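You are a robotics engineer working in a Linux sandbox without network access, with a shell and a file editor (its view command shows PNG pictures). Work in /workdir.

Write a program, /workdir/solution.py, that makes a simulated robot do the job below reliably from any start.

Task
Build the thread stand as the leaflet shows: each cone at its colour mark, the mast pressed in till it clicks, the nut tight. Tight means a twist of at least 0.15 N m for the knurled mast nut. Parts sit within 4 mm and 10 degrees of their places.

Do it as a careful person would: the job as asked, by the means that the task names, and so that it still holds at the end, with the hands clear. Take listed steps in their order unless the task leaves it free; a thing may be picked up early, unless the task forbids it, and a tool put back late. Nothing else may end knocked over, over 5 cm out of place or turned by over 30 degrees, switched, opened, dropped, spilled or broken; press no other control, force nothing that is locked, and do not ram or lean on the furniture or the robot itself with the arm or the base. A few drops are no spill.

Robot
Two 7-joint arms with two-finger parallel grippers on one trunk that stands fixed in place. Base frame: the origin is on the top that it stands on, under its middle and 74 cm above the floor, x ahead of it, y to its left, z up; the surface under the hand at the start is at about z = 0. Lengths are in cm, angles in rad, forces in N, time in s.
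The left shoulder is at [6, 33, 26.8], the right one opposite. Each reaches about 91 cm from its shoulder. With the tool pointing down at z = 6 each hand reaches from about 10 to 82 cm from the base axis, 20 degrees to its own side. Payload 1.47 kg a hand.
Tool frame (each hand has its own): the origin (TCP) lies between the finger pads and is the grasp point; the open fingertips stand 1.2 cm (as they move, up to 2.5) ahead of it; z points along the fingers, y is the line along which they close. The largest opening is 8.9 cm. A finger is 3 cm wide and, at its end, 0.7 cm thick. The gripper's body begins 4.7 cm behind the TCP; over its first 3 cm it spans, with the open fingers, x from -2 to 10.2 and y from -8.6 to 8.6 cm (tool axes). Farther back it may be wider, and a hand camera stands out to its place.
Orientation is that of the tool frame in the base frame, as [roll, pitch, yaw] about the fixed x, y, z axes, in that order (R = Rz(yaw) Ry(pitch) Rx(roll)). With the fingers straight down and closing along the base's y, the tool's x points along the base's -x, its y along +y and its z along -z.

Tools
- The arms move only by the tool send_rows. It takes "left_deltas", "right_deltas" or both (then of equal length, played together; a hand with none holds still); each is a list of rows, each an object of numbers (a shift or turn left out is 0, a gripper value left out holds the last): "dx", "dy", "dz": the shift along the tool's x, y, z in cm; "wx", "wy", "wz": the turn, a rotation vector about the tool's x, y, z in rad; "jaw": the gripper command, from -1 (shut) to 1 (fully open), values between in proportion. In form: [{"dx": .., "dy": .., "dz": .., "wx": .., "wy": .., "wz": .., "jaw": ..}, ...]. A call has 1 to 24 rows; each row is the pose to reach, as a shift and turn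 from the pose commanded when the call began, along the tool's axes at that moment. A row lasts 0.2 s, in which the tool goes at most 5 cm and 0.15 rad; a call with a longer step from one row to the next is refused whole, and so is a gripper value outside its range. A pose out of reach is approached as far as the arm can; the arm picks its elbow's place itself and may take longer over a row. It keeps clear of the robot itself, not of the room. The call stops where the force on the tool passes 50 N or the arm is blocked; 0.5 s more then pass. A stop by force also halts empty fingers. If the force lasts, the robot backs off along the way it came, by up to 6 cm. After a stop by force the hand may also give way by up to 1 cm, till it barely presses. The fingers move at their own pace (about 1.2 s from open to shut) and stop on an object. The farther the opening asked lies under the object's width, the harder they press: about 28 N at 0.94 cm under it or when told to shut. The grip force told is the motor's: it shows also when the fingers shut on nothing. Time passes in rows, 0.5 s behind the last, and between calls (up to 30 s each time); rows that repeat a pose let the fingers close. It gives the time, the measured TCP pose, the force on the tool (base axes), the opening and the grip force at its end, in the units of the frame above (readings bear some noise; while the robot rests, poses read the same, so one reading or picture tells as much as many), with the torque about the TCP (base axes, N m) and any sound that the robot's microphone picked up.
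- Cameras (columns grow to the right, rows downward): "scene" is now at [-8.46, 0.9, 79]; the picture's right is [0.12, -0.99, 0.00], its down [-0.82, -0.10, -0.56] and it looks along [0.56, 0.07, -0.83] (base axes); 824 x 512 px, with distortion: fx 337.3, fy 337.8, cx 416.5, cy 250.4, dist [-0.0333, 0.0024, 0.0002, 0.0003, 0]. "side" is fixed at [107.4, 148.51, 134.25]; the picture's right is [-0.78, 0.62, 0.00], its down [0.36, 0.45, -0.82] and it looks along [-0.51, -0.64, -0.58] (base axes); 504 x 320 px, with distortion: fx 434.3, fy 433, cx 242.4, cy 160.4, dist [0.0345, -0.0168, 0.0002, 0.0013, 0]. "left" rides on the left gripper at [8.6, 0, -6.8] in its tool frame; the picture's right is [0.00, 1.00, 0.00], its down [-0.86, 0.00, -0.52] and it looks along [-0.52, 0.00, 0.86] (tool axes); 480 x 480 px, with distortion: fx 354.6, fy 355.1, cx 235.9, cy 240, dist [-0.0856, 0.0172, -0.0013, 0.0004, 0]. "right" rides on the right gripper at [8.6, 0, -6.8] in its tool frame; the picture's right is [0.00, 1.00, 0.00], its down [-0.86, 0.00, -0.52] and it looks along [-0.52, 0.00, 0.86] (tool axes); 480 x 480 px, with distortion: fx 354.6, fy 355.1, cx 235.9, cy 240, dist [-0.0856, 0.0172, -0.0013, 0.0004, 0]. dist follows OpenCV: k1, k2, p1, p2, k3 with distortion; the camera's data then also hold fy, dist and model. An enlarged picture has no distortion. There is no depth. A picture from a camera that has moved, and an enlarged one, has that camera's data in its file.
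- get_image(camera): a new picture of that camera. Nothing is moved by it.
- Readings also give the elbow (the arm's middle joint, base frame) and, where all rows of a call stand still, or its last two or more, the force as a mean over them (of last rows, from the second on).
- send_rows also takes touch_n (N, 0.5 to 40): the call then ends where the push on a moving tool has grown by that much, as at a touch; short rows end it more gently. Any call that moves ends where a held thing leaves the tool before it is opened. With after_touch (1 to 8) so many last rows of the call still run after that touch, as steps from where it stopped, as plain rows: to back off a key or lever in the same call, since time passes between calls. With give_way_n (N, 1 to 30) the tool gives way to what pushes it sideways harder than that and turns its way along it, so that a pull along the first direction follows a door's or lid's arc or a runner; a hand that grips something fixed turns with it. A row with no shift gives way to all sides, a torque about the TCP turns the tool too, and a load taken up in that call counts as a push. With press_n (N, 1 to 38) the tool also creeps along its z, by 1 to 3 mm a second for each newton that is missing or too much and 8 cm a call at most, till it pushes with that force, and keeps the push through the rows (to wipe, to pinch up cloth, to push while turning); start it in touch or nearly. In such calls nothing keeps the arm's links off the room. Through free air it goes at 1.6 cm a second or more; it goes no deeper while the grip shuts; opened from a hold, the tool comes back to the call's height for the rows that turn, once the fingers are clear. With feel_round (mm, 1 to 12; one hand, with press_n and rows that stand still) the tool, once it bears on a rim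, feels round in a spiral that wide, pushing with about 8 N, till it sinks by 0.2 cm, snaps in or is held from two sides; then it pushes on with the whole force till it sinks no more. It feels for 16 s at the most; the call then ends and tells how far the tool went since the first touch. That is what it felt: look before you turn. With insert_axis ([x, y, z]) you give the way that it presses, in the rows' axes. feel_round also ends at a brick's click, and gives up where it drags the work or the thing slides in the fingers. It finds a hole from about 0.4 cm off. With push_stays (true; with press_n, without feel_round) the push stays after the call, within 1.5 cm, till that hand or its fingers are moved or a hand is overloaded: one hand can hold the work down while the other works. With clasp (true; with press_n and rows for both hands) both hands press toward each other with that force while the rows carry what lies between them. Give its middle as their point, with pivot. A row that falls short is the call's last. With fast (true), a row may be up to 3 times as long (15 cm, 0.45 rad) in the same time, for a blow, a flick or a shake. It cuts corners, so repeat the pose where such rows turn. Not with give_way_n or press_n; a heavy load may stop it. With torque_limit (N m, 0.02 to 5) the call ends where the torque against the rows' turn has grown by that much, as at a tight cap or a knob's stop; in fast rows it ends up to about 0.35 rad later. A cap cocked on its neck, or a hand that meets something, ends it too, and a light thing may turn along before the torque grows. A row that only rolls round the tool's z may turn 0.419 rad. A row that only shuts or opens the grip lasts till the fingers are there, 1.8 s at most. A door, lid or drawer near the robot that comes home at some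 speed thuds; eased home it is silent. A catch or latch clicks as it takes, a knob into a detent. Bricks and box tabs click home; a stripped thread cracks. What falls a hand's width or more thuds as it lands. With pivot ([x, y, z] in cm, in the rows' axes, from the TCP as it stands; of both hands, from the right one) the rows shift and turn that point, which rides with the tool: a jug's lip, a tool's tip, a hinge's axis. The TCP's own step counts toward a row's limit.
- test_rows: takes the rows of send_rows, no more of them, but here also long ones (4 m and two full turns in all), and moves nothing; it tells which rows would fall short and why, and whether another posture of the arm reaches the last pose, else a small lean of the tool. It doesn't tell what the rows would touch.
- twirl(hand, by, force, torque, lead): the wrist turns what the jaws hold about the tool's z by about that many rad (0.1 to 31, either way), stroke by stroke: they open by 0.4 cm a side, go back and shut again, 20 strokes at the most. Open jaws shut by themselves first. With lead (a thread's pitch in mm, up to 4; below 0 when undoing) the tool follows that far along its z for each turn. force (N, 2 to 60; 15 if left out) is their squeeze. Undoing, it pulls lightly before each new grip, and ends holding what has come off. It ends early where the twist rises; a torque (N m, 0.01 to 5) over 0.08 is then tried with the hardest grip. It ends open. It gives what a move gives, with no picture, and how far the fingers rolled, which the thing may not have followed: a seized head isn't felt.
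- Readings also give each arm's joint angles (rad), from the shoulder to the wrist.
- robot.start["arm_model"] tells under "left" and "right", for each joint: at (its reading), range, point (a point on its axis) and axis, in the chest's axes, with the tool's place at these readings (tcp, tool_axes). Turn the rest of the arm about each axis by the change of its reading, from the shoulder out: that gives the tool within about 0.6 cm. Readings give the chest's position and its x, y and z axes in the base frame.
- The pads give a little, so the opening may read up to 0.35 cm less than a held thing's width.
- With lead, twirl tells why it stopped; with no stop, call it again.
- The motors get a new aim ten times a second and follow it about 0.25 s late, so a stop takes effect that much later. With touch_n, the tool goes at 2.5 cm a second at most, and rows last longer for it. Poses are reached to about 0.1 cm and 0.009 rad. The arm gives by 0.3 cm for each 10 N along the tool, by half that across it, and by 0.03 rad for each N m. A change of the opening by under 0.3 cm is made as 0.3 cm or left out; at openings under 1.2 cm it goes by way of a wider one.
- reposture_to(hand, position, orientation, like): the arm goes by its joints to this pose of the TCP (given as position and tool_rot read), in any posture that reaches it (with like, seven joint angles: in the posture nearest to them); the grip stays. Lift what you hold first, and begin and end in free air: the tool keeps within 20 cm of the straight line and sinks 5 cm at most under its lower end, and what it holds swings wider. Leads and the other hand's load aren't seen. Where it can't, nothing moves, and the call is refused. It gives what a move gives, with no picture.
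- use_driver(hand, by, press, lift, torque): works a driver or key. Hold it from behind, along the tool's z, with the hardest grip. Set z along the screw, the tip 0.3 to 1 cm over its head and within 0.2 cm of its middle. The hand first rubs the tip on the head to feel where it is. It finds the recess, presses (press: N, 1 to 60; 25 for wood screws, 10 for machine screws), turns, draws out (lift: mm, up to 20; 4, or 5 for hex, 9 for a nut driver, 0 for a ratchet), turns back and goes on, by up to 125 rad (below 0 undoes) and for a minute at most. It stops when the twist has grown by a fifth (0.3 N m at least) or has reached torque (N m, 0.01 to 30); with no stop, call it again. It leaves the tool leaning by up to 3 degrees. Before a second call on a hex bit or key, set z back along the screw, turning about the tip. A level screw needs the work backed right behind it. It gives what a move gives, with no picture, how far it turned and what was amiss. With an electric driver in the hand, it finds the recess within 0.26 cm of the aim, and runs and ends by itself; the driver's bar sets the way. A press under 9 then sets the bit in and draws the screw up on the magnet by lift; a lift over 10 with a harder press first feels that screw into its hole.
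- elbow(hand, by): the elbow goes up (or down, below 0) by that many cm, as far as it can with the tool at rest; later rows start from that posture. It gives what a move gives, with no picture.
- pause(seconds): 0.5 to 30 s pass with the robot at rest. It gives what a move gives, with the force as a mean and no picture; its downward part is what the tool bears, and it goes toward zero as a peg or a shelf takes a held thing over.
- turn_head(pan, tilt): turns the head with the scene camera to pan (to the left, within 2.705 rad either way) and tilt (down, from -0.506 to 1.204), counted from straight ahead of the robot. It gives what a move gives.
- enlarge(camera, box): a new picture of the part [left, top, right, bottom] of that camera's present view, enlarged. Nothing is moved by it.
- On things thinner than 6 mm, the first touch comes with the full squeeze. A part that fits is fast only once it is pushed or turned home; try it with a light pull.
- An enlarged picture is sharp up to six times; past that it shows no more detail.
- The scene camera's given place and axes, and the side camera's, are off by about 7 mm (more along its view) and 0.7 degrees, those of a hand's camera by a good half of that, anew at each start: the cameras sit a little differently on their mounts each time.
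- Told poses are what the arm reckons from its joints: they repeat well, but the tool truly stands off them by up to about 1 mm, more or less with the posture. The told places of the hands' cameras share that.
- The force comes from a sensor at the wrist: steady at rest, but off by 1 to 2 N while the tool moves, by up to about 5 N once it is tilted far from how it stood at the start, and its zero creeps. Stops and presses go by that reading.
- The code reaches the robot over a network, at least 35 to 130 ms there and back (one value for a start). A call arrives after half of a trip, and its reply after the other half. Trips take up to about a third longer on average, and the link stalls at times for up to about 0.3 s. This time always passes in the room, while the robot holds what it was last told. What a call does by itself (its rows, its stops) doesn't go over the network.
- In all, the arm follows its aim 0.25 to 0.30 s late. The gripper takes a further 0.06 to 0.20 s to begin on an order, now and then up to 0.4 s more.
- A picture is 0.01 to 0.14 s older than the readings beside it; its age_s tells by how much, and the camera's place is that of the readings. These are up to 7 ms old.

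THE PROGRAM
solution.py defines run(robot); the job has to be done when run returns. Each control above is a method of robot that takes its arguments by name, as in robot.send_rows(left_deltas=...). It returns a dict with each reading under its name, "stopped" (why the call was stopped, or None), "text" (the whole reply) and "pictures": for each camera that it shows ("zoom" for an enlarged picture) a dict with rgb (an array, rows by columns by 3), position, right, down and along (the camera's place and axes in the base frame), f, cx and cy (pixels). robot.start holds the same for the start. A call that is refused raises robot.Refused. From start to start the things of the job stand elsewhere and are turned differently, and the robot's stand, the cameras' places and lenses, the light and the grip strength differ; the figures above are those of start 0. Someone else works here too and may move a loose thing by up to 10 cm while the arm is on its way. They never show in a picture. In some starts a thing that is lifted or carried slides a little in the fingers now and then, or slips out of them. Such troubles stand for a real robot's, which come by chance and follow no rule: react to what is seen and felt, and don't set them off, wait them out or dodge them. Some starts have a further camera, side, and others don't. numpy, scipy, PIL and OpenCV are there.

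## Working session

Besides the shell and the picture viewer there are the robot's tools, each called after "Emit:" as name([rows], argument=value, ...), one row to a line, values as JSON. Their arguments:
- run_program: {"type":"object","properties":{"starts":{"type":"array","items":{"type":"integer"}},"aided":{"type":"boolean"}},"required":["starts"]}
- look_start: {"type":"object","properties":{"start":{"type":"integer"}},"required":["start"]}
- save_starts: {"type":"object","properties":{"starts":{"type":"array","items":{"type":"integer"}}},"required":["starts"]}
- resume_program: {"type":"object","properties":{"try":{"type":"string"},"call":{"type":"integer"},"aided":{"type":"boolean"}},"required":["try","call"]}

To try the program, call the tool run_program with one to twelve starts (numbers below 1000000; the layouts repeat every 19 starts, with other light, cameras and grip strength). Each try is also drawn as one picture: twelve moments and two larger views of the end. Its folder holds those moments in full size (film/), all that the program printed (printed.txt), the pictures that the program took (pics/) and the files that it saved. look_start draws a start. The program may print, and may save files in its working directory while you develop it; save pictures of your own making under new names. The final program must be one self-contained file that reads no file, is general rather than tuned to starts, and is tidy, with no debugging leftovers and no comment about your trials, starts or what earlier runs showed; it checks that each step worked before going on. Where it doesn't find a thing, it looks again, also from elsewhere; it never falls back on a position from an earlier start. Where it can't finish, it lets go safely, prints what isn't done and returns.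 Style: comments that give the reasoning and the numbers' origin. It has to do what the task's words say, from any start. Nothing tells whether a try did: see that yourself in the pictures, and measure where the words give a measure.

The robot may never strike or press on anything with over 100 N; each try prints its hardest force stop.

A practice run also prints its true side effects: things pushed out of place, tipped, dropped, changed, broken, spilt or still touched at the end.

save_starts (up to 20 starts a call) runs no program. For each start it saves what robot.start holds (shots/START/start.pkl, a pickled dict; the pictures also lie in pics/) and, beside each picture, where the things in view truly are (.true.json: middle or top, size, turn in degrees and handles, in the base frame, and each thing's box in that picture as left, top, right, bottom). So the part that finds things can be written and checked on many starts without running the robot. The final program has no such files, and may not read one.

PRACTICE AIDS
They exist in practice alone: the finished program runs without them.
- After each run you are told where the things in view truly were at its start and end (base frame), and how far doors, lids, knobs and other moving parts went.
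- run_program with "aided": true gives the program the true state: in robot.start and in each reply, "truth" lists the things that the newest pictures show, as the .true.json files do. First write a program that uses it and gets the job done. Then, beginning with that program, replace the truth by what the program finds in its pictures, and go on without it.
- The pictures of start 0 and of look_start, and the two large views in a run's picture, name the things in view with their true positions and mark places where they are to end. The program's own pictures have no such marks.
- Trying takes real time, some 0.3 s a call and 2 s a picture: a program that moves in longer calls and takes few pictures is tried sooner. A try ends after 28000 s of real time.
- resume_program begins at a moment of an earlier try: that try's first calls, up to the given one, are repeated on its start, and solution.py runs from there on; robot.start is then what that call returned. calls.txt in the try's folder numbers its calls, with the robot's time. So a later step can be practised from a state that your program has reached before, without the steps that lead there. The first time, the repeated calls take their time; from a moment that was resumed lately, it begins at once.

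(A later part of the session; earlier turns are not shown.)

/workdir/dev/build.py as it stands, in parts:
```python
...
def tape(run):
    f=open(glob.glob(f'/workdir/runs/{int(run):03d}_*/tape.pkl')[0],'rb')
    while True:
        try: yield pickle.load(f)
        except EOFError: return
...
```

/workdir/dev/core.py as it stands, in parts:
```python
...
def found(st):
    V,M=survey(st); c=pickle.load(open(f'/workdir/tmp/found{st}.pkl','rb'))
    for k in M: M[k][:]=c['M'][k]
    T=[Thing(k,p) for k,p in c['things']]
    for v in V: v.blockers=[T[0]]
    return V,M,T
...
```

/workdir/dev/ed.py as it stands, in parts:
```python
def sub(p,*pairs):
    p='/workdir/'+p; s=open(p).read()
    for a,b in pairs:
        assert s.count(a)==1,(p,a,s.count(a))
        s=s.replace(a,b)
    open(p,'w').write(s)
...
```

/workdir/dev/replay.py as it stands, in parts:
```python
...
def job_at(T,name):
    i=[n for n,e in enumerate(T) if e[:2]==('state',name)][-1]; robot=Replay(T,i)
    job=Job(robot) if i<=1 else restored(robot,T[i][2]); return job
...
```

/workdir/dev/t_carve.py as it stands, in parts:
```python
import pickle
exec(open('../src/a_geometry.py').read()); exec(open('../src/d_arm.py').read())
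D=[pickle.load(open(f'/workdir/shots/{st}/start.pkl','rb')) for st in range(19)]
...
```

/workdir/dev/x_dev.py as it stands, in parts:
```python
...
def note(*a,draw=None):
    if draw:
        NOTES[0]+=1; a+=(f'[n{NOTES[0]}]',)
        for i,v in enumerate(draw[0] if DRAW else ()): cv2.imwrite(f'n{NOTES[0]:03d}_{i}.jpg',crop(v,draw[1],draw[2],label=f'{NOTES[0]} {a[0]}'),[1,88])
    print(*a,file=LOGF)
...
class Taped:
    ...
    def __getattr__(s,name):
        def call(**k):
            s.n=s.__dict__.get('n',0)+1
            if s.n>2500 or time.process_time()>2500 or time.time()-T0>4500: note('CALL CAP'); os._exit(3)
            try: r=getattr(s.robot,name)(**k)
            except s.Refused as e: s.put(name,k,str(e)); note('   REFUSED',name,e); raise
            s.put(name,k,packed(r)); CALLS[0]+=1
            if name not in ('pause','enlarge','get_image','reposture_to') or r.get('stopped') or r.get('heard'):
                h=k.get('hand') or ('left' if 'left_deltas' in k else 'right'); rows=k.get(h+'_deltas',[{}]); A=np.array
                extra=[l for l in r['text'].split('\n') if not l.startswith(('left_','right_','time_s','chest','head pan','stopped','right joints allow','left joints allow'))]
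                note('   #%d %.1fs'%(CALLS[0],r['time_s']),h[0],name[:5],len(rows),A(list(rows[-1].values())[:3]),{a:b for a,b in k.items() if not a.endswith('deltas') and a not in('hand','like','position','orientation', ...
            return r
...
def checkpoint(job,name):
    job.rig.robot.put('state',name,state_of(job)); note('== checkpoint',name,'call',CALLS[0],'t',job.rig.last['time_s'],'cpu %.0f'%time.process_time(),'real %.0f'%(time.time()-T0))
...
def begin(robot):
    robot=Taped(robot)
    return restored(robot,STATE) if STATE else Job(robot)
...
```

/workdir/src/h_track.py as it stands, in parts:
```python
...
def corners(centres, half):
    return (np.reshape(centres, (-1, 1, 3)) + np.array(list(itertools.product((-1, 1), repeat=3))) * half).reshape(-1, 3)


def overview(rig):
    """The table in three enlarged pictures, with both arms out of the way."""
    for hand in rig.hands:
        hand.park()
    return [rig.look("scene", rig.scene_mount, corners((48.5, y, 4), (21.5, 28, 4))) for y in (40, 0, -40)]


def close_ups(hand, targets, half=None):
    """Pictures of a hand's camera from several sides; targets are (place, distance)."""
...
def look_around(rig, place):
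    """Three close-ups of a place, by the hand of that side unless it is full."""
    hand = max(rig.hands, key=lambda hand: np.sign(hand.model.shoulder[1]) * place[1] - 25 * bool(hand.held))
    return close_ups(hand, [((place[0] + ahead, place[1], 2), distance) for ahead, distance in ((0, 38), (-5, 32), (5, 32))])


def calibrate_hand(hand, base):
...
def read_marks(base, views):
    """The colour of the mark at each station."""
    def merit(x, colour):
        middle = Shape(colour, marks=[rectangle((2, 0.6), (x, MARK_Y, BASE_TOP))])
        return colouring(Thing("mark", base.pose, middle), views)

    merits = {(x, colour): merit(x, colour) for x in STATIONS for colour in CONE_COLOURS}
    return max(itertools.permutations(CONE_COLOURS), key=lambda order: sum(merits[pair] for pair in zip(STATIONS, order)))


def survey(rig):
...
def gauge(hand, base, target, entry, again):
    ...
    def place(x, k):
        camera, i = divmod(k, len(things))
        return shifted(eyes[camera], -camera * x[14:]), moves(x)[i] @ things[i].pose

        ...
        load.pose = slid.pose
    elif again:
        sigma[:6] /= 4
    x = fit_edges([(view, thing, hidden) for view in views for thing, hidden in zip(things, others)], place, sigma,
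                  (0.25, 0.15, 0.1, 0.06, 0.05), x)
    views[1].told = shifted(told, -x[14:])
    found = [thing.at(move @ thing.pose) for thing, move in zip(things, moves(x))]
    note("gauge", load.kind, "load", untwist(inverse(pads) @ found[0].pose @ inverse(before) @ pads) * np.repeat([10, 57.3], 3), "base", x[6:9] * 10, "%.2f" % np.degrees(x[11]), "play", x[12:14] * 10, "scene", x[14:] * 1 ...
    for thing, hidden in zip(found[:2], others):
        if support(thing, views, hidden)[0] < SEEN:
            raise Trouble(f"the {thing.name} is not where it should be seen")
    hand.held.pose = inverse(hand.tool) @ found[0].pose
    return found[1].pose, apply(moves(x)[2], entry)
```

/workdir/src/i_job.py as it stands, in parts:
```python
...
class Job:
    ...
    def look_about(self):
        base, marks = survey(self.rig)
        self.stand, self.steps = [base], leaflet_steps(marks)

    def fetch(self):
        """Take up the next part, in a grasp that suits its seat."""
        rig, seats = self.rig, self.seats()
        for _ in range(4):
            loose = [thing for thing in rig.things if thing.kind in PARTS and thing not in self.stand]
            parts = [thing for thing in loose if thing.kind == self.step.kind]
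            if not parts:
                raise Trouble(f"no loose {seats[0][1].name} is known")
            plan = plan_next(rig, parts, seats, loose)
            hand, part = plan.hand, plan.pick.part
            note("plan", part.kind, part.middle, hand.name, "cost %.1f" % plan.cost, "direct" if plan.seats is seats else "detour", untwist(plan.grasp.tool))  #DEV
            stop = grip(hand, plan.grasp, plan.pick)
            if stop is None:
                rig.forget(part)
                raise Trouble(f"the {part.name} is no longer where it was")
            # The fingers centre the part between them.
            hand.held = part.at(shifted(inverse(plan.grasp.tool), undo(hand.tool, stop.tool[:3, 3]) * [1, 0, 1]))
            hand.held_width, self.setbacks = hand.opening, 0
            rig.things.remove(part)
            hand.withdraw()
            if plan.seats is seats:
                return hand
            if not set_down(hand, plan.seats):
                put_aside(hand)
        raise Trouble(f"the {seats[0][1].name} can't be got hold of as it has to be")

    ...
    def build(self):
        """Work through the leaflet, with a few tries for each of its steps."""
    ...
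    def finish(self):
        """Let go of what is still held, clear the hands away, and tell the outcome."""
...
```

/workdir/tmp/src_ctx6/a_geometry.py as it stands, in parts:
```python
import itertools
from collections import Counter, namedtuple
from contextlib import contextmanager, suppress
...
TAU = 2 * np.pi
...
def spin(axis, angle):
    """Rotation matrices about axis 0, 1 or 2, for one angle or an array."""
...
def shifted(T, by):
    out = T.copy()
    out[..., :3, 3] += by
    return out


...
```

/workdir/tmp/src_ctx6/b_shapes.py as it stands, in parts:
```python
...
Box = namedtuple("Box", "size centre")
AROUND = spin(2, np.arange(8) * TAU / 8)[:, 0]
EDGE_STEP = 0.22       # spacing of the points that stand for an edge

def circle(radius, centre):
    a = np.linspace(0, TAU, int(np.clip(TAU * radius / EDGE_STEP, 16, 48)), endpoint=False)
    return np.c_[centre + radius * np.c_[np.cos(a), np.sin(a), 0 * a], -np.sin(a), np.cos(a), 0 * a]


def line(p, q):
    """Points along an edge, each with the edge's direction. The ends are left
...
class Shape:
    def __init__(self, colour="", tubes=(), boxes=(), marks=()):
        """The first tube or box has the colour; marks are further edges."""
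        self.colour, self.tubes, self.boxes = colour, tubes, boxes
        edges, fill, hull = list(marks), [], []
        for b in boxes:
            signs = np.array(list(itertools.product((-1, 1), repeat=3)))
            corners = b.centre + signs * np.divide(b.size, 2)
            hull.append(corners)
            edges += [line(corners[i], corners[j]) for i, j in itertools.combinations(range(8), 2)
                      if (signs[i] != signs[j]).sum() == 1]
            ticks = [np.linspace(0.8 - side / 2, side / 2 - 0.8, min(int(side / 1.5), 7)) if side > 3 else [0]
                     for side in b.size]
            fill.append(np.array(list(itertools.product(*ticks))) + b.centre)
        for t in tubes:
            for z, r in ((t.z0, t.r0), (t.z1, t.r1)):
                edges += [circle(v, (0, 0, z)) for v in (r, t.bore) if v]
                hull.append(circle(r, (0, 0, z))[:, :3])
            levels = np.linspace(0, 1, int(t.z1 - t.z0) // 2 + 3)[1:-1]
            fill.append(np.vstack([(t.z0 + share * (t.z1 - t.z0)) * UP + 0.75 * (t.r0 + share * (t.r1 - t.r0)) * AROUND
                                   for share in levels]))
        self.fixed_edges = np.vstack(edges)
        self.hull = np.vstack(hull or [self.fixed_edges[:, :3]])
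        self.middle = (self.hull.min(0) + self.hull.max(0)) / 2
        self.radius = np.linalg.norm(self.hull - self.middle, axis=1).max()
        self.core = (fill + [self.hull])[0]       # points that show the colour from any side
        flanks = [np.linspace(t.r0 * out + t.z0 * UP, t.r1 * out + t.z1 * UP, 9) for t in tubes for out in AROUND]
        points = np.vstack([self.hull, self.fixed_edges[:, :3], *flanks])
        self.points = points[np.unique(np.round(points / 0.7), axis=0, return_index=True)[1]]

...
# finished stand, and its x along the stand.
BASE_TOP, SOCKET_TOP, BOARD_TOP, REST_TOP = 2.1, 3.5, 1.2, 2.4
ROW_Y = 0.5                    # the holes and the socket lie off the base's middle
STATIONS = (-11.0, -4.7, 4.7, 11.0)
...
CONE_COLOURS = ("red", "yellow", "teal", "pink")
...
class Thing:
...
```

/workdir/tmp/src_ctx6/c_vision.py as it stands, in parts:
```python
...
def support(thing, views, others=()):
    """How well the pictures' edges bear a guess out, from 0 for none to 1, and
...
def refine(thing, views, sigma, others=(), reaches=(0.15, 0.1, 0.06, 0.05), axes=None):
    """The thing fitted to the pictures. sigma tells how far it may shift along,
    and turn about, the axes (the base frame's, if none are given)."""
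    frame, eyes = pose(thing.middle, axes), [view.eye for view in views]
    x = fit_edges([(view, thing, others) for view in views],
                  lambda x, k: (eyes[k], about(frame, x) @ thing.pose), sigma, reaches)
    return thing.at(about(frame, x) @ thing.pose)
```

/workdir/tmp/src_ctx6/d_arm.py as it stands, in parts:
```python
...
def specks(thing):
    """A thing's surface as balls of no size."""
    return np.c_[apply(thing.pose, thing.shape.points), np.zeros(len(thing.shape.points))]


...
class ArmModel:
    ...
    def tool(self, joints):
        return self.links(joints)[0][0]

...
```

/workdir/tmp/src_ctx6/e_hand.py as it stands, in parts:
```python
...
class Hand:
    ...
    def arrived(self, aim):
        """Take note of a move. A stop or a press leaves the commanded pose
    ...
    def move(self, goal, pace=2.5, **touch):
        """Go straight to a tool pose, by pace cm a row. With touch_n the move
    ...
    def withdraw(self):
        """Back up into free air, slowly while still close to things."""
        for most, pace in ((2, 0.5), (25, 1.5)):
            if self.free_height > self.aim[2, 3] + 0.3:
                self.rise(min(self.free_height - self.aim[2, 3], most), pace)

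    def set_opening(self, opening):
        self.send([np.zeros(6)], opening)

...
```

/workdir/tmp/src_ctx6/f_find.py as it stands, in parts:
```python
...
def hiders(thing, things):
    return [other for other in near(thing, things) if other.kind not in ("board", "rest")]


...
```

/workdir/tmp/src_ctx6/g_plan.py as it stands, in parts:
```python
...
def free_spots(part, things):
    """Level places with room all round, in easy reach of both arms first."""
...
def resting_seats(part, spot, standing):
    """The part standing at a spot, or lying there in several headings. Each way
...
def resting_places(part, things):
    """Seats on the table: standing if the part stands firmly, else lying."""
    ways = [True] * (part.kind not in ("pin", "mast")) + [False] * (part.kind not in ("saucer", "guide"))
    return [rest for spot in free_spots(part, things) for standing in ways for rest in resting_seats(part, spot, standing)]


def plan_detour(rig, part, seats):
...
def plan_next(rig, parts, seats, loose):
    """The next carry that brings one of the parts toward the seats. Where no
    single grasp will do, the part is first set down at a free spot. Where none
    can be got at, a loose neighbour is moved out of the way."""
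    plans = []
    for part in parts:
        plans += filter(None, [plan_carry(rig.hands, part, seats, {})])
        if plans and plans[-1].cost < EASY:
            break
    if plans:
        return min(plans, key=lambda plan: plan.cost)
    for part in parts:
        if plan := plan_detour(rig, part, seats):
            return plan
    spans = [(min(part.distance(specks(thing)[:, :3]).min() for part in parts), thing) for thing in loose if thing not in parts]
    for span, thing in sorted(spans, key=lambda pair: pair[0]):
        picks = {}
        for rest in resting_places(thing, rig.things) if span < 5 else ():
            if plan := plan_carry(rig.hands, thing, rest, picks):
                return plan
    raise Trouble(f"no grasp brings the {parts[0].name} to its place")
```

```bash
cd /workdir && python3 - <<'E'
exec(open('dev/ed.py').read())
sub('src/a_geometry.py',("import itertools\n",'''"""Builds the thread stand in the leaflet's order: four spool pins, four saucers,
four cone holders, each cone at its colour mark, the mast, the guide, the nut.

There is no depth, so every thing is known by its shape, and its pose is found by
laying the shape's edges on the pictures. A survey finds all things that way and
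calibrates the cameras on the base. Each part is then fetched, measured against
its hole or pin while it hangs in the fingers, lowered by touch, and checked in
a picture. Whatever goes otherwise than planned raises Trouble; the robot then
looks how things lie now, and takes that step up again.
"""

import itertools
'''))
sub('src/b_shapes.py',("BASE_TOP, SOCKET_TOP, BOARD_TOP, REST_TOP = 2.1, 3.5, 1.2, 2.4","BASE_TOP, SOCKET_TOP, BOARD_TOP = 2.1, 3.5, 1.2"))
sub('src/g_plan.py',
("""    return [rest for spot in free_spots(part, things) for standing in ways for rest in resting_seats(part, spot, standing)]
""","""    return [rest for spot in free_spots(part, things) for standing in ways
            for rest in resting_seats(part, spot, standing)]
"""),
("""    spans = [(min(part.distance(specks(thing)[:, :3]).min() for part in parts), thing) for thing in loose if thing not in parts]
""","""    spans = [(min(part.distance(specks(thing)[:, :3]).min() for part in parts), thing)
             for thing in loose if thing not in parts]
"""))
sub('src/h_track.py',
("""    return (np.reshape(centres, (-1, 1, 3)) + np.array(list(itertools.product((-1, 1), repeat=3))) * half).reshape(-1, 3)
""","""    \"\"\"The corners of boxes round these points.\"\"\"
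    return (np.reshape(centres, (-1, 1, 3)) + CUBE * half).reshape(-1, 3)
"""),
("""    return close_ups(hand, [((place[0] + ahead, place[1], 2), distance) for ahead, distance in ((0, 38), (-5, 32), (5, 32))])
""","""    return close_ups(hand, [((place[0] + ahead, place[1], 2), distance)
                            for ahead, distance in ((0, 38), (-5, 32), (5, 32))])
"""),
("""    return max(itertools.permutations(CONE_COLOURS), key=lambda order: sum(merits[pair] for pair in zip(STATIONS, order)))
""","""    return max(itertools.permutations(CONE_COLOURS),
               key=lambda order: sum(merits[pair] for pair in zip(STATIONS, order)))
"""),
("""    for thing, hidden in zip(found[:2], others):""","""    for thing, hidden in zip(found, others):"""))
sub('src/b_shapes.py',
("""AROUND = spin(2, np.arange(8) * TAU / 8)[:, 0]
""","""AROUND = spin(2, np.arange(8) * TAU / 8)[:, 0]     # eight level directions
CUBE = np.array(list(itertools.product((-1, 1), repeat=3)))
"""),
("""            signs = np.array(list(itertools.product((-1, 1), repeat=3)))
            corners = b.centre + signs * np.divide(b.size, 2)
            hull.append(corners)
            edges += [line(corners[i], corners[j]) for i, j in itertools.combinations(range(8), 2)
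                      if (signs[i] != signs[j]).sum() == 1]
""","""            ends = b.centre + CUBE * np.divide(b.size, 2)
            hull.append(ends)
            edges += [line(ends[i], ends[j]) for i, j in itertools.combinations(range(8), 2)
                      if (CUBE[i] != CUBE[j]).sum() == 1]
"""))
sub('src/i_job.py',
("""            plan = plan_next(rig, parts, seats, loose)
""","""            # One that has fallen on the base would be in the others' way.
            fallen = [part for part in parts if self.stand[0].distance(specks(part)[:, :3]).min() < 0.5]
            plan = plan_next(rig, fallen or parts, seats, loose)
"""))
E
cat > dev/x_drop.py <<'E'
# fault injection: lets the load fall once in some steps
_carry=carry_over
DROPS={2:'seat',6:'pick',10:'near',14:'pick',17:'pick',18:'pick',19:'near'}
DONE=set()
def fall(hand):
    w=hand.opening; held=hand.held; hand.held=None
    note('## INJECT drop',held.kind,hand.tool[:3,3])
    hand.set_opening(w+1.5); hand.set_opening(max(w-1,0)); hand.held=held; hand.arrived(hand.aim)
def carry_over(hand,*choices):
    n=len(JOB.stand); how=DROPS.get(n) if n not in DONE else None
    if how: DONE.add(n)
    if how=='pick': fall(hand)
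    stop=_carry(hand,*choices)
    if how=='near': hand.move(shifted(hand.aim,[-4,3,0]))
    if how: fall(hand)
    return stop
def run(robot):
    global JOB
    JOB=job=begin(robot); DONE.update(range(len(job.stand)+1) if STATE else ()); job.build(); job.finish(); checkpoint(job,'end')
E
sed -i 's/time.time()-T0>4500/time.time()-T0>6000/' dev/x_dev.py; python3 dev/build.py dev dev/x_drop.py
```

```text
2290 lines
```

Emit:
run_program(starts=[40])

```text
start 40: the program ran to its end; ended at 534 s after 258 calls; force stops 0; side effects: none; picture: runs/023_start40/film.png
truly, at the start (base frame, cm): thread stand base middle [53.8, -0.8, 1.8], turned 3.0 degrees; spool pin middle [38.6, -47.4, 5.7], turned 92.0 degrees; white cone saucer middle [62.8, -48.3, 1.8], turned 69.0 degrees; black cone holder middle [55.6, -30.8, 2.9], turned -122.0 degrees; red thread cone middle [39.2, 27.8, 5.3], turned 99.0 degrees; spool pin middle [38.5, -41.0, 5.7], turned 92.0 degrees; white cone saucer middle [51.2, -49.8, 1.8], turned -3.0 degrees; black cone holder middle [54.4, -26.1, 2.9], turned -16.0 degrees; yellow thread cone middle [40.4, 6.9, 2.6], turned -176.0 degrees; spool pin middle [38.3, -34.6, 5.7], turned 92.0 degrees; white cone saucer middle [63.0, -26.4, 1.8], turned -135.0 degrees; black cone holder middle [30.7, -49.4, 1.1], turned 90.0 degrees; teal thread cone middle [45.2, 35.4, 5.3], turned 99.0 degrees; spool pin middle [38.1, -28.2, 5.7], turned 92.0 degrees; white cone saucer middle [44.7, -34.3, 1.8], turned -140.0 degrees; black cone holder middle [31.3, -29.5, 1.1], turned -85.0 degrees
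truly, at the end (base frame, cm): thread stand base middle [53.8, -0.8, 1.8], turned 3.0 degrees; spool pin middle [42.8, -0.9, 5.3], turned 138.0 degrees; white cone saucer middle [62.8, -48.3, 1.8], turned 69.0 degrees; black cone holder middle [55.6, -30.8, 2.9], turned -122.0 degrees; red thread cone middle [39.2, 27.8, 5.3], turned 99.0 degrees; spool pin middle [49.1, -0.5, 5.3], turned 169.0 degrees; white cone saucer middle [51.2, -49.7, 1.8], turned 0.0 degrees; black cone holder middle [54.4, -26.1, 2.9], turned -16.0 degrees; yellow thread cone middle [40.4, 6.9, 2.6], turned -176.0 degrees; spool pin middle [58.5, 0.0, 5.3], turned 139.0 degrees; white cone saucer middle [63.0, -26.4, 1.8], turned -135.0 degrees; black cone holder middle [30.7, -49.4, 1.1], turned 90.0 degrees; teal thread cone middle [45.2, 35.4, 5.3], turned 99.0 degrees; spool pin middle [38.1, -28.2, 5.7], turned 92.0 degrees; white cone saucer middle [44.7, -34.3, 1.8], turned -140.0 degrees; black cone holder middle [31.3, -29.5, 1.1], turned -85.0 degrees
Trouble: the pin slipped out of the right hand.
Trouble: the pin is no longer where it was.
Trouble: no grasp brings the pin to its place.
Trouble: no grasp brings the pin to its place.
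Trouble: no grasp brings the pin to its place.
Trouble: no grasp brings the pin to its place.
Trouble: no grasp brings the pin to its place.
Trouble: no grasp brings the pin to its place.
Not done: pin, saucer, saucer, saucer, saucer, holder, holder, holder, holder, red cone, yellow cone, teal cone, pink cone, mast, guide, nut, the mast's click, tightening the nut.
```

```bash
cd /workdir && sed -n '/checkpoint 2f1/,$p' runs/023*/log.txt | grep -v "aim reset\|miss mm\|confirm [^p]\|confirm pink" | awk '/^   #/{ if ($0 ~ /leant|blocked|out of reach|heard|stopped/) print substr($0,1,260); next} {print substr($0,1,170)}'
```

```text
== checkpoint 2f1 call 96 t 182.5 cpu 58 real 218
plan pin [ 38.48 -40.99   5.7 ] right cost 0.5 direct [0.   0.   8.39 0.   3.14 0.  ]
spot pin [ 38.47 -40.97   5.7 ] [-0.01  0.01  0.  ] sup 0.64 0.84 [n8]
grip 0.99 for 1.0 off [-0.14  0.01  0.04]
## INJECT drop pin [49.19 -0.6  20.99]
   #107 203.4s r send_ 1 [0. 0. 0.]  p [49.1  -0.51 20.86] F [-0.2 -0.3  0. ] w 2.49 0.1  heard: thud
!! TROUBLE the pin slipped out of the right hand 
== checkpoint 2r1 call 108 t 204.9 cpu 59 real 241
follow stand 0.86 [-0.02  0.01  0.    0.   -0.    0.  ] [n9]
height pin [ 0.01 -0.02 -0.  ] sup 0.66 0.82 [n10]
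   confirm pin [ 38.14 -28.2    5.7 ] 0.27 0.82
   confirm pin [60.56 34.89  2.9 ] 0.38 0.52
restock {'pin': 2} hints [array([61.23, 34.17,  2.45]), array([63.19, 26.52,  1.71])] traces [array([ 38.14, -28.2 ,   5.7 ]), array([60.56, 34.89,  2.9 ])]
  looked round [61.23 34.17  2.45] still missing {'pin': 1} [n11]
  looked round [63.19 26.52  1.71] still missing {'pin': 1} [n12]
  looked round [ 38.14 -28.2    5.7 ] still missing {} [n13]
== checkpoint 3f1 call 154 t 294.4 cpu 84 real 351
plan pin [ 38.32 -34.59   5.7 ] right cost 0.7 direct [0.   0.   8.39 0.   3.14 0.  ]
spot pin [ 38.3  -34.58   5.7 ] [-0.02  0.01  0.  ] sup 0.65 0.84 [n14]
grip 0.99 for 1.0 off [-0.5  -0.35 -0.06]
  slide 0.58 0.55 [ 0.1   0.31  0.12 -0.   -0.   -0.  ]
gauge pin load [ 0.29  0.26 -0.21  0.2  -0.39  0.  ] base [ 0.06 -0.25  0.32] -0.01 play [0. 0.] scene [ 0.24  0.3  -0.34] sup [0.74 0.62 0.97 0.46 0.39 0.62 0.96 0.54] [
  slide 0.70 0.70 [-0.17  0.01 -0.55 -0.    0.   -0.  ]
gauge pin load [-0.06 -0.02 -0.25 -0.04 -0.01 -0.  ] base [ 0.06 -0.21  0.06] 0.01 play [0. 0.] scene [-0.96  0.55  1.03] sup [0.7  0.57 0.96 0.23 0.7  0.59 0.96 0.57] [n
   #174 331.4s r send_ 10 [-0.01 -0.    0.99] {'touch_n': 3} p [58.48 -0.06 10.24] F [-0.6  0.3 -0.1] w 0.99 27.3 stopped in row 9 (right hand): TOUCH
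   lowered to 1.87 for 0.80 [-0.6  0.3 -0.1]
   lowered to 0.80 for 0.80 [-1.9 -0.1  3.8]
height pin [-0.02  0.05  0.04] sup 0.79 0.82 [n17]
== checkpoint 4f1 call 181 t 342.6 cpu 88 real 405
plan guide [61.17 27.8   2.9 ] left cost 2.4 detour [-0.8   0.    2.49  0.    3.14  0.  ]
spot guide [61.15 27.78  2.9 ] [-0.01 -0.02  0.  ] sup 0.84 0.85 [n18]
grip 2.2 for 2.2 off [-0.16  0.13  0.04]
plan pin [62.31 21.92  2.78] left cost 2.2 direct [-1.68  0.    8.27  0.    2.09  0.  ]
spot pin [61.68 21.54  2.9 ] [-0.63 -0.38  0.12] sup 0.02 1.00 [n19]
!! TROUBLE the pin is no longer where it was 
== checkpoint 4r1 call 204 t 402.2 cpu 98 real 468
follow stand 0.91 [-0.01  0.05  0.    0.   -0.    0.  ] [n20]
restock {'pin': 1} hints [array([57.75, 25.7 ,  1.64])] traces [array([62.31, 21.92,  2.78])]
  looked round [57.75 25.7   1.64] still missing {'pin': 1} [n21]
  looked round [62.31 21.92  2.78] still missing {'pin': 1} [n22]
  looked round [56.  0.  2.] still missing {} [n23]
== checkpoint 4f2 call 237 t 462.4 cpu 120 real 536
!! TROUBLE no grasp brings the pin to its place 
== checkpoint 4r2 call 237 t 462.4 cpu 125 real 541
follow stand 0.90 [ 0. -0. -0.  0. -0.  0.] [n24]
   confirm pin [67.81  0.03  1.87] 0.84 0.42
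restock {} hints [] traces []
== checkpoint 4f3 call 243 t 476.0 cpu 129 real 557
!! TROUBLE no grasp brings the pin to its place 
== checkpoint 4r3 call 243 t 476.0 cpu 134 real 562
follow stand 0.90 [-0.  0.  0.  0. -0.  0.] [n25]
   confirm pin [67.81  0.03  1.87] 0.84 0.42
restock {} hints [] traces []
== checkpoint 4f4 call 246 t 476.0 cpu 138 real 573
!! TROUBLE no grasp brings the pin to its place 
== checkpoint 4r4 call 246 t 476.0 cpu 144 real 579
follow stand 0.90 [ 0. -0. -0.  0. -0.  0.] [n26]
   confirm pin [67.81  0.03  1.87] 0.84 0.42
restock {} hints [] traces []
== checkpoint 4f5 call 249 t 476.0 cpu 147 real 590
!! TROUBLE no grasp brings the pin to its place 
== checkpoint 4r5 call 249 t 476.0 cpu 153 real 595
follow stand 0.90 [ 0. -0. -0. -0.  0. -0.] [n27]
   confirm pin [67.81  0.03  1.87] 0.84 0.42
restock {} hints [] traces []
== checkpoint 4f6 call 252 t 476.0 cpu 158 real 608
!! TROUBLE no grasp brings the pin to its place 
== checkpoint 4r6 call 252 t 476.0 cpu 167 real 617
follow stand 0.90 [ 0.  0. -0.  0. -0.  0.] [n28]
   confirm pin [67.81  0.03  1.87] 0.83 0.42
restock {} hints [] traces []
== checkpoint 4f7 call 255 t 476.0 cpu 172 real 634
!! TROUBLE no grasp brings the pin to its place 
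== checkpoint 4r7 call 255 t 476.0 cpu 182 real 644
follow stand 0.90 [ 0.  0. -0.  0. -0.  0.] [n29]
   confirm pin [67.81  0.03  1.87] 0.84 0.42
restock {} hints [] traces []
== checkpoint end call 258 t 476.0 cpu 187 real 659
```

```bash
cd /workdir && ls runs/023*/n003* runs/023*/n01[123]* runs/023*/n02[123]*; python3 - <<'E'
import cv2,glob,numpy as np
d=glob.glob('/workdir/runs/023*')[0]
f=['n003_2','n003_6','n003_7','n003_8','n003_3','n003_4','n012_0','n012_1','n023_0']
ims=[cv2.imread(f'{d}/{x}.jpg') for x in f]
ims=[i[:,(i.shape[1]-480)//2:][:,:480] for i in ims]
cv2.imwrite('/workdir/tmp/m.jpg',np.vstack([np.hstack(ims[i:i+3]) for i in (0,3,6)]))
E
```

```text
runs/023_start40/n003_0.jpg
runs/023_start40/n003_1.jpg
runs/023_start40/n003_2.jpg
runs/023_start40/n003_3.jpg
runs/023_start40/n003_4.jpg
runs/023_start40/n003_5.jpg
runs/023_start40/n003_6.jpg
runs/023_start40/n003_7.jpg
runs/023_start40/n003_8.jpg
runs/023_start40/n011_0.jpg
runs/023_start40/n011_1.jpg
runs/023_start40/n011_2.jpg
runs/023_start40/n012_0.jpg
runs/023_start40/n012_1.jpg
runs/023_start40/n012_2.jpg
runs/023_start40/n013_0.jpg
runs/023_start40/n013_1.jpg
runs/023_start40/n013_2.jpg
runs/023_start40/n021_0.jpg
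runs/023_start40/n021_1.jpg
runs/023_start40/n021_2.jpg
runs/023_start40/n022_0.jpg
runs/023_start40/n022_1.jpg
runs/023_start40/n022_2.jpg
runs/023_start40/n023_0.jpg
runs/023_start40/n023_1.jpg
runs/023_start40/n023_2.jpg
```

View /workdir/tmp/m.jpg

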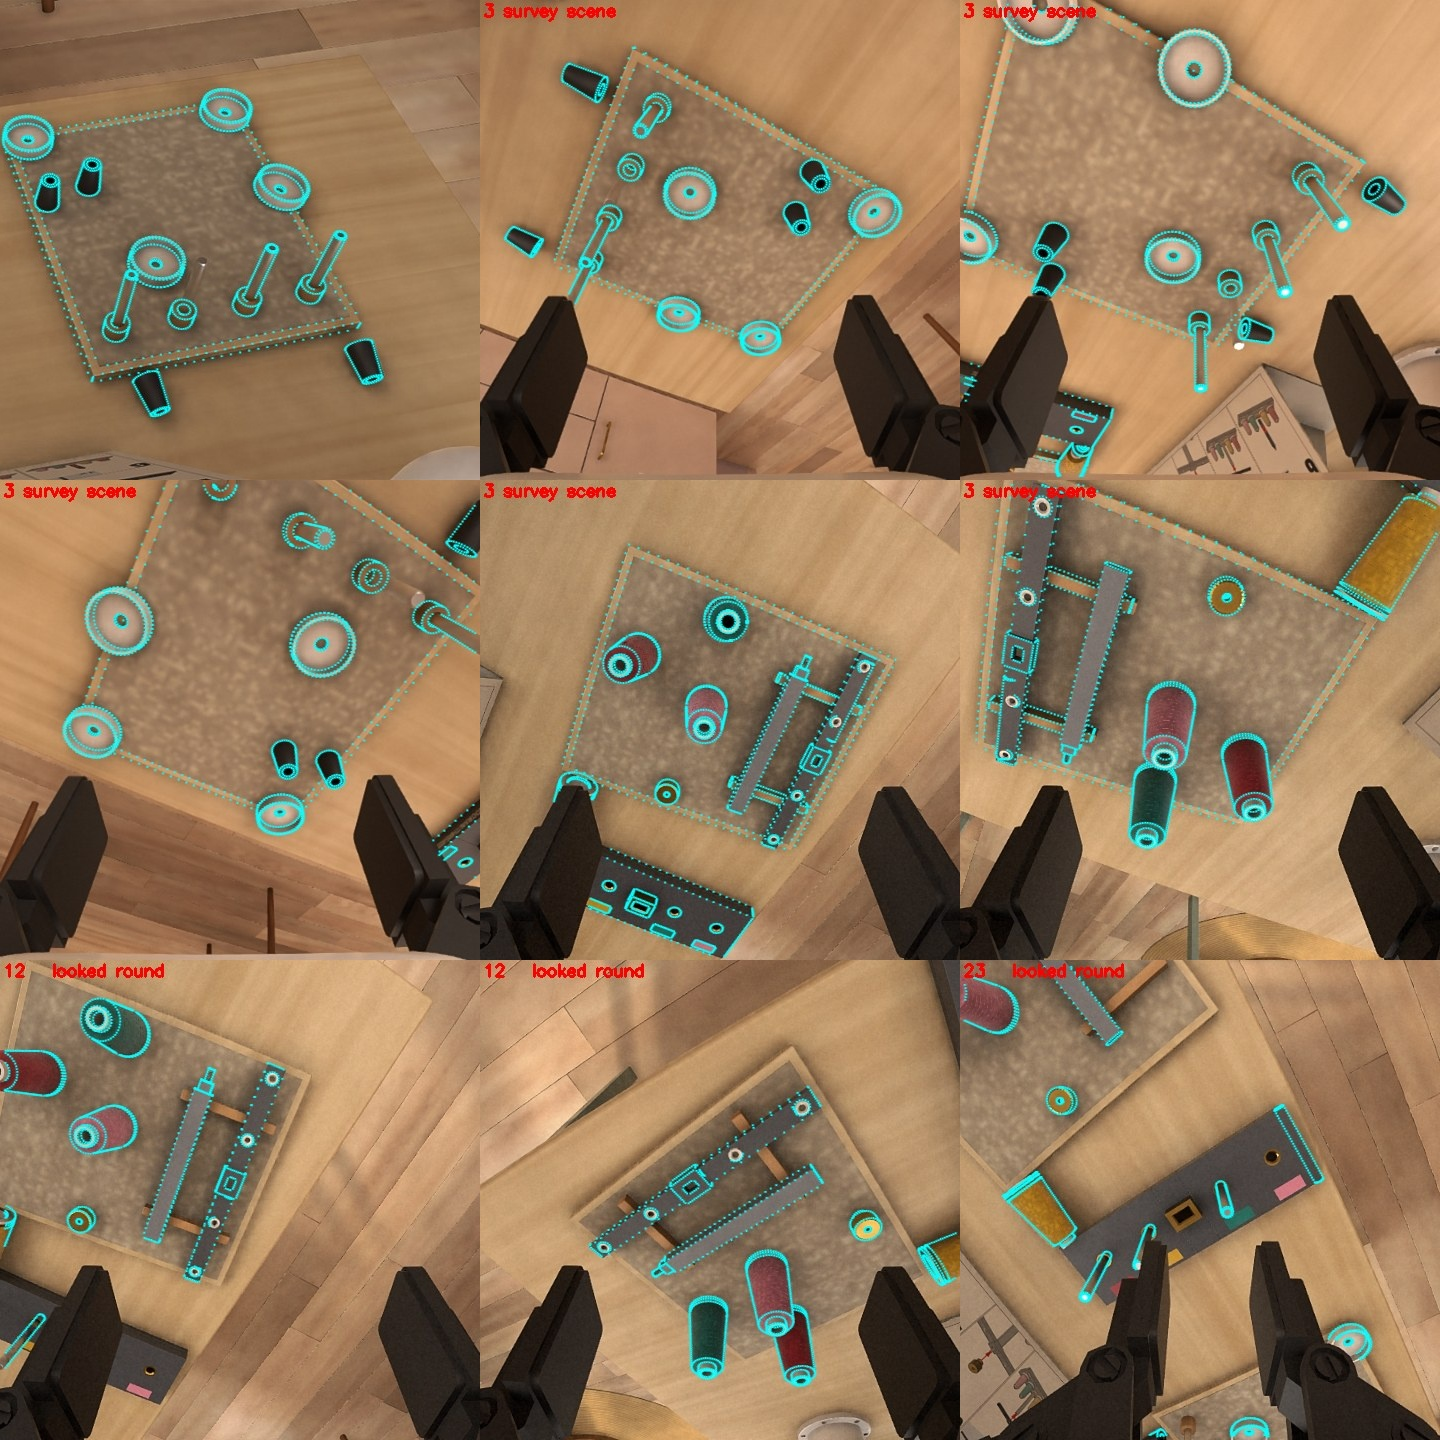

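```bash
cd /workdir; cat dev/core.py | head -70; ls tmp/*.pkl | head -30
```

```text
import glob,pickle,time,json,sys,os
for _f in sorted(glob.glob('/workdir/src/*.py')): exec(compile(open(_f).read(),_f,'exec'))
np.set_printoptions(precision=2,suppress=True,linewidth=170)
def overlay(view,things,k=1.0,label='',dots=True):
    im=cv2.resize(view.rgb[...,::-1].astype(np.uint8),None,fx=k,fy=k,interpolation=cv2.INTER_CUBIC if k>1 else cv2.INTER_AREA)
    for t in things:
        e=view.edges(t,[o for o in things if o is not t and np.linalg.norm(o.middle-t.middle)<15])
        for p in (view.project(apply(t.pose,e[:,:3]))+.5)*k-.5: cv2.circle(im,tuple((p*16).round().astype(int)),10,(255,255,0),-1,cv2.LINE_AA,4)
    cv2.putText(im,str(label),(3,16),0,0.55,(0,0,255),2); return im
def sheet(ims,cols,name='/workdir/tmp/m.jpg'):
    h=max(i.shape[0] for i in ims); w=max(i.shape[1] for i in ims); rows=-(-len(ims)//cols); out=np.zeros((rows*h,cols*w,3),np.uint8)
    for n,i in enumerate(ims): out[n//cols*h:n//cols*h+i.shape[0],n%cols*w:n%cols*w+i.shape[1]]=i
    cv2.imwrite(name,out,[1,90])
def start(st): return pickle.load(open(f'/workdir/shots/{st}/start.pkl','rb'))
def truth(st): return json.load(open(f'/workdir/shots/{st%19}/pics/000_scene.true.json'))['things']
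class FakeRobot:
    """kinematic stand-in for planning tests"""
    class Refused(Exception): pass
    def __init__(s,st): s.start=start(st); s.state=dict(s.start); s.n=0
    def reposture_to(s,hand,position,orientation,like):
        s.n+=1; s.state=dict(s.state); s.state.update({hand+'_position':position,hand+'_tool_rot':orientation,hand+'_joint angles':like,'stopped':None}); return s.state
    def pause(s,seconds): return s.state
def find_leaflet_dev(view):
    c=[slide(Thing('leaflet', pose((27,0,.3), spin(2,yaw)@spin(2,np.pi/2)@spin(0,-0.53))),view,9) for yaw in np.arange(-.24,.241,.02)]
    t=max(c,key=lambda t:support(t,[view])[0]); return refine(t,[view],[1,1,0,0,0,.03],reaches=(.6,.4,.3))
def rundir(run,st): return f'/workdir/runs/{run:03d}_start{st}'
def load_views(run,st):
    log=pickle.load(open(rundir(run,st)+'/views.pkl','rb')); mounts={c:np.zeros(6) for c in ('scene','left','right')}; out=[]
    for e in log:
        p=dict(e['picture']); p['rgb']=cv2.imdecode(p['rgb'],1)
        v=View(p,mounts[e['camera']],[],e['balls']); v.camera,v.tag,v.last=e['camera'],e['tag'],e['last']; out.append(v)
    return out,mounts
def tool_of(v,name=None):
    n=name or v.camera; return pose(v.last[n+'_position'],Rotation.from_euler('xyz',v.last[n+'_tool_rot']).as_matrix())
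def survey_run(st): return 7 if st in (0,9) else 8 if st<=10 else 9
NOM=pose((8.65,0,-6.73),spin(1,-np.arcsin(.5164))@spin(2,np.pi/2))
def survey(st):
    V,M=load_views(survey_run(st),st)
    for v in V:
        if v.camera!='scene': v.told[:3,3]=tool_of(v)[:3,3]+v.told[:3,:3]@NOM[:3,:3].T@NOM[:3,3]
    return V,M
def crop(view,things,centre,half,size=400,label='',dots=True):
    c=view.project(np.array(centre,float)); h=half*view.scale(np.array(centre,float)); k=size/(2*h)
    A=np.array([[k,0,size/2-k*c[0]],[0,k,size/2-k*c[1]]]); im=cv2.warpAffine(view.rgb[...,::-1].astype(np.uint8),A,(size,size),flags=cv2.INTER_CUBIC)
    for t in things:
        e=view.edges(t,[o for o in things if o is not t and np.linalg.norm(o.middle-t.middle)<15])
        for p in view.project(apply(t.pose,e[:,:3]))@A[:,:2].T+A[:,2]: cv2.circle(im,tuple((p*16).round().astype(int)),12,(255,255,0),-1,cv2.LINE_AA,4)
    cv2.putText(im,str(label),(3,16),0,0.55,(0,0,255),2); return im
KIND={'thread stand base':'base','spool pin':'pin','white cone saucer':'saucer','black cone holder':'holder','red thread cone':'red','yellow thread cone':'yellow','teal thread cone':'teal'}
def calibrated(st):
    V,M=survey(st); c=pickle.load(open('/workdir/dev/cal.pkl','rb'))[st]
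    for k in M: M[k][:]=c['M'][k]
    return V,[Thing(k,p) for k,p in c['things']]
def found(st):
    V,M=survey(st); c=pickle.load(open(f'/workdir/tmp/found{st}.pkl','rb'))
    for k in M: M[k][:]=c['M'][k]
    T=[Thing(k,p) for k,p in c['things']]
    for v in V: v.blockers=[T[0]]
    return V,M,T
def tape(run):
    f=open(glob.glob(f'/workdir/runs/{int(run):03d}_*/tape.pkl')[0] if not isinstance(run,str) else run,'rb')
    while True:
        try: yield pickle.load(f)
        except EOFError: return
def note(*a,draw=None): pass
tmp/boards0.pkl
tmp/boards1.pkl
tmp/boards10.pkl
tmp/boards11.pkl
tmp/boards12.pkl
tmp/boards13.pkl
tmp/boards14.pkl
tmp/boards15.pkl
tmp/boards16.pkl
tmp/boards17.pkl
tmp/boards18.pkl
tmp/boards2.pkl
tmp/boards3.pkl
tmp/boards4.pkl
tmp/boards5.pkl
tmp/boards6.pkl
tmp/boards7.pkl
tmp/boards8.pkl
tmp/boards9.pkl
tmp/found0.pkl
tmp/found1.pkl
tmp/found10.pkl
tmp/found11.pkl
tmp/found12.pkl
tmp/found13.pkl
tmp/found14.pkl
tmp/found15.pkl
tmp/found16.pkl
tmp/found17.pkl
tmp/found18.pkl
```

```bash
cd /workdir && cat > dev/t_cups.py <<'E'
import sys
sys.argv=['x']
exec(open('/workdir/dev/replay.py').read().split("if __name__")[0])
LOGF=open('/dev/null','w')
def stats(tag,things,views,wide):
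    out=[]
    for cup in [t for t in things if t.kind=='cup']:
        row=[]
        for V in (views,wide):
            pin=refine(Thing('pin',cup.pose),V,[0.1,0.1,0,0.02,0.02,0],[cup])
            oth=[t for t in hiders(pin,things) if t.kind!='pin' or np.linalg.norm(t.middle-pin.middle)>1]
            top=Thing('pin',pin.pose,Shape(marks=[circle(0.4,(0,0,9))]))
            row+=[support(pin,V,oth)[0],support(top,V,oth)[0]]
        out.append('%.2f %.2f | %.2f %.2f'%tuple(row))
    print(tag,'   '.join(out),flush=True)
for st in range(0,19,2):
    V,M,T=found(st); stats(f'st{st}',T,[v for v in V if v.tag in('scene','board')],[v for v in V if v.tag=='scene'])
_add=add_parts
class Stop_(BaseException): pass
for run in (19,21,22,23):
    T=list(tape(run))
    def add_parts(rig,kind,count,views,around=None):
        stats(f'run{run}',rig.things,views,views[:3]); raise Stop_
    try: job_at(T,'0l1').look_about()
    except Stop_: pass
    for name in [e[1] for e in T if e[0]=='state' and 'r' in e[1][-2:]][:2]:
        job=job_at(T,name)
        for h in job.rig.hands: h.withdraw()
        wide=overview(job.rig); stats(f'  {name}',job.rig.things,wide,wide)
E
OMP_NUM_THREADS=1 timeout 570 python3 dev/t_cups.py
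```

```text
st0 0.57 0.66 | 0.53 0.73   0.47 0.48 | 0.40 0.43   0.55 0.56 | 0.37 0.45   0.52 0.56 | 0.43 0.33
st2 0.59 0.68 | 0.54 0.47   0.48 0.58 | 0.42 0.48   0.42 0.53 | 0.38 0.41   0.50 0.51 | 0.33 0.32
st4 0.62 0.76 | 0.62 0.65   0.53 0.64 | 0.46 0.42   0.56 0.65 | 0.55 0.57   0.55 0.65 | 0.40 0.50
st6 0.56 0.52 | 0.47 0.58   0.49 0.46 | 0.43 0.60   0.54 0.55 | 0.47 0.52   0.51 0.61 | 0.46 0.63
st8 0.57 0.66 | 0.53 0.51   0.49 0.61 | 0.38 0.53   0.50 0.61 | 0.44 0.60   0.53 0.53 | 0.43 0.44
st10 0.49 0.71 | 0.48 0.67   0.49 0.63 | 0.44 0.59   0.52 0.68 | 0.42 0.41   0.52 0.70 | 0.43 0.54
st12 0.58 0.70 | 0.57 0.68   0.50 0.65 | 0.47 0.70   0.51 0.66 | 0.47 0.57   0.57 0.71 | 0.48 0.60
st14 0.55 0.66 | 0.55 0.71   0.53 0.64 | 0.52 0.68   0.66 0.63 | 0.59 0.41   0.53 0.68 | 0.42 0.39
st16 0.58 0.64 | 0.43 0.47   0.49 0.48 | 0.35 0.21   0.53 0.59 | 0.49 0.54   0.49 0.54 | 0.38 0.46
st18 0.75 0.76 | 0.69 0.73   0.54 0.68 | 0.56 0.63   0.52 0.66 | 0.44 0.64   0.49 0.42 | 0.35 0.32Traceback (most recent call last):
  File "/workdir/dev/t_cups.py", line 24, in <module>
    try: job_at(T,'0l1').look_about()
         ~~~~~~~~~~~~~~~~~~~~~~~~~~^^
  File "/workdir/src/i_job.py", line 165, in look_about
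    base, marks = survey(self.rig)
                  ~~~~~~^^^^^^^^^^
  File "<string>", line 38, in survey
  File "<string>", line 35, in survey_run
TypeError: '<=' not supported between instances of 'Rig' and 'int'
```

```bash
cd /workdir && sed -i 's/^def survey(st):/def survey_views(st):/; s/V,M=survey(st)/V,M=survey_views(st)/' dev/core.py && sed -i 's/^for st in range(0,19,2):/for st in ():/' dev/t_cups.py && OMP_NUM_THREADS=1 timeout 570 python3 dev/t_cups.py
```

```text
run19 0.63 0.67 | 0.58 0.67   0.54 0.67 | 0.46 0.67   0.51 0.59 | 0.42 0.44   0.50 0.71 | 0.44 0.64
  14r1 -0.05 -0.03 | -0.05 -0.03   -0.14 -0.21 | -0.14 -0.21   -0.17 -0.24 | -0.17 -0.24   -0.09 0.03 | -0.09 0.03
  17r1 -0.03 -0.02 | -0.03 -0.02   -0.15 -0.19 | -0.15 -0.19   -0.19 -0.24 | -0.19 -0.24   -0.08 0.07 | -0.08 0.07
run21 0.52 0.55 | 0.55 0.55   0.53 0.62 | 0.50 0.55   0.52 0.63 | 0.45 0.55   0.52 0.68 | 0.36 0.36
  11r1 -0.08 -0.02 | -0.08 -0.02   -0.04 0.13 | -0.04 0.13   -0.09 0.05 | -0.09 0.05   -0.06 -0.11 | -0.06 -0.11
  12r1 -0.08 0.03 | -0.08 0.03   -0.05 0.14 | -0.05 0.14   -0.11 0.03 | -0.11 0.03   -0.07 -0.13 | -0.07 -0.13
run22 0.60 0.56 | 0.50 0.47   0.44 0.53 | 0.32 0.12   0.49 0.49 | 0.44 0.34   0.58 0.63 | 0.62 0.54
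run23 0.63 0.69 | 0.57 0.56   0.46 0.56 | 0.45 0.44   0.42 0.49 | 0.41 0.42   0.46 0.33 | 0.31 0.19
  2r1 -0.06 0.05 | -0.06 0.05   0.05 0.24 | 0.05 0.24   0.39 0.42 | 0.39 0.42   0.26 0.19 | 0.26 0.19
  4r1 -0.06 0.04 | -0.06 0.04   0.05 0.22 | 0.05 0.22   -0.01 -0.02 | -0.01 -0.02   0.29 0.23 | 0.29 0.23
```

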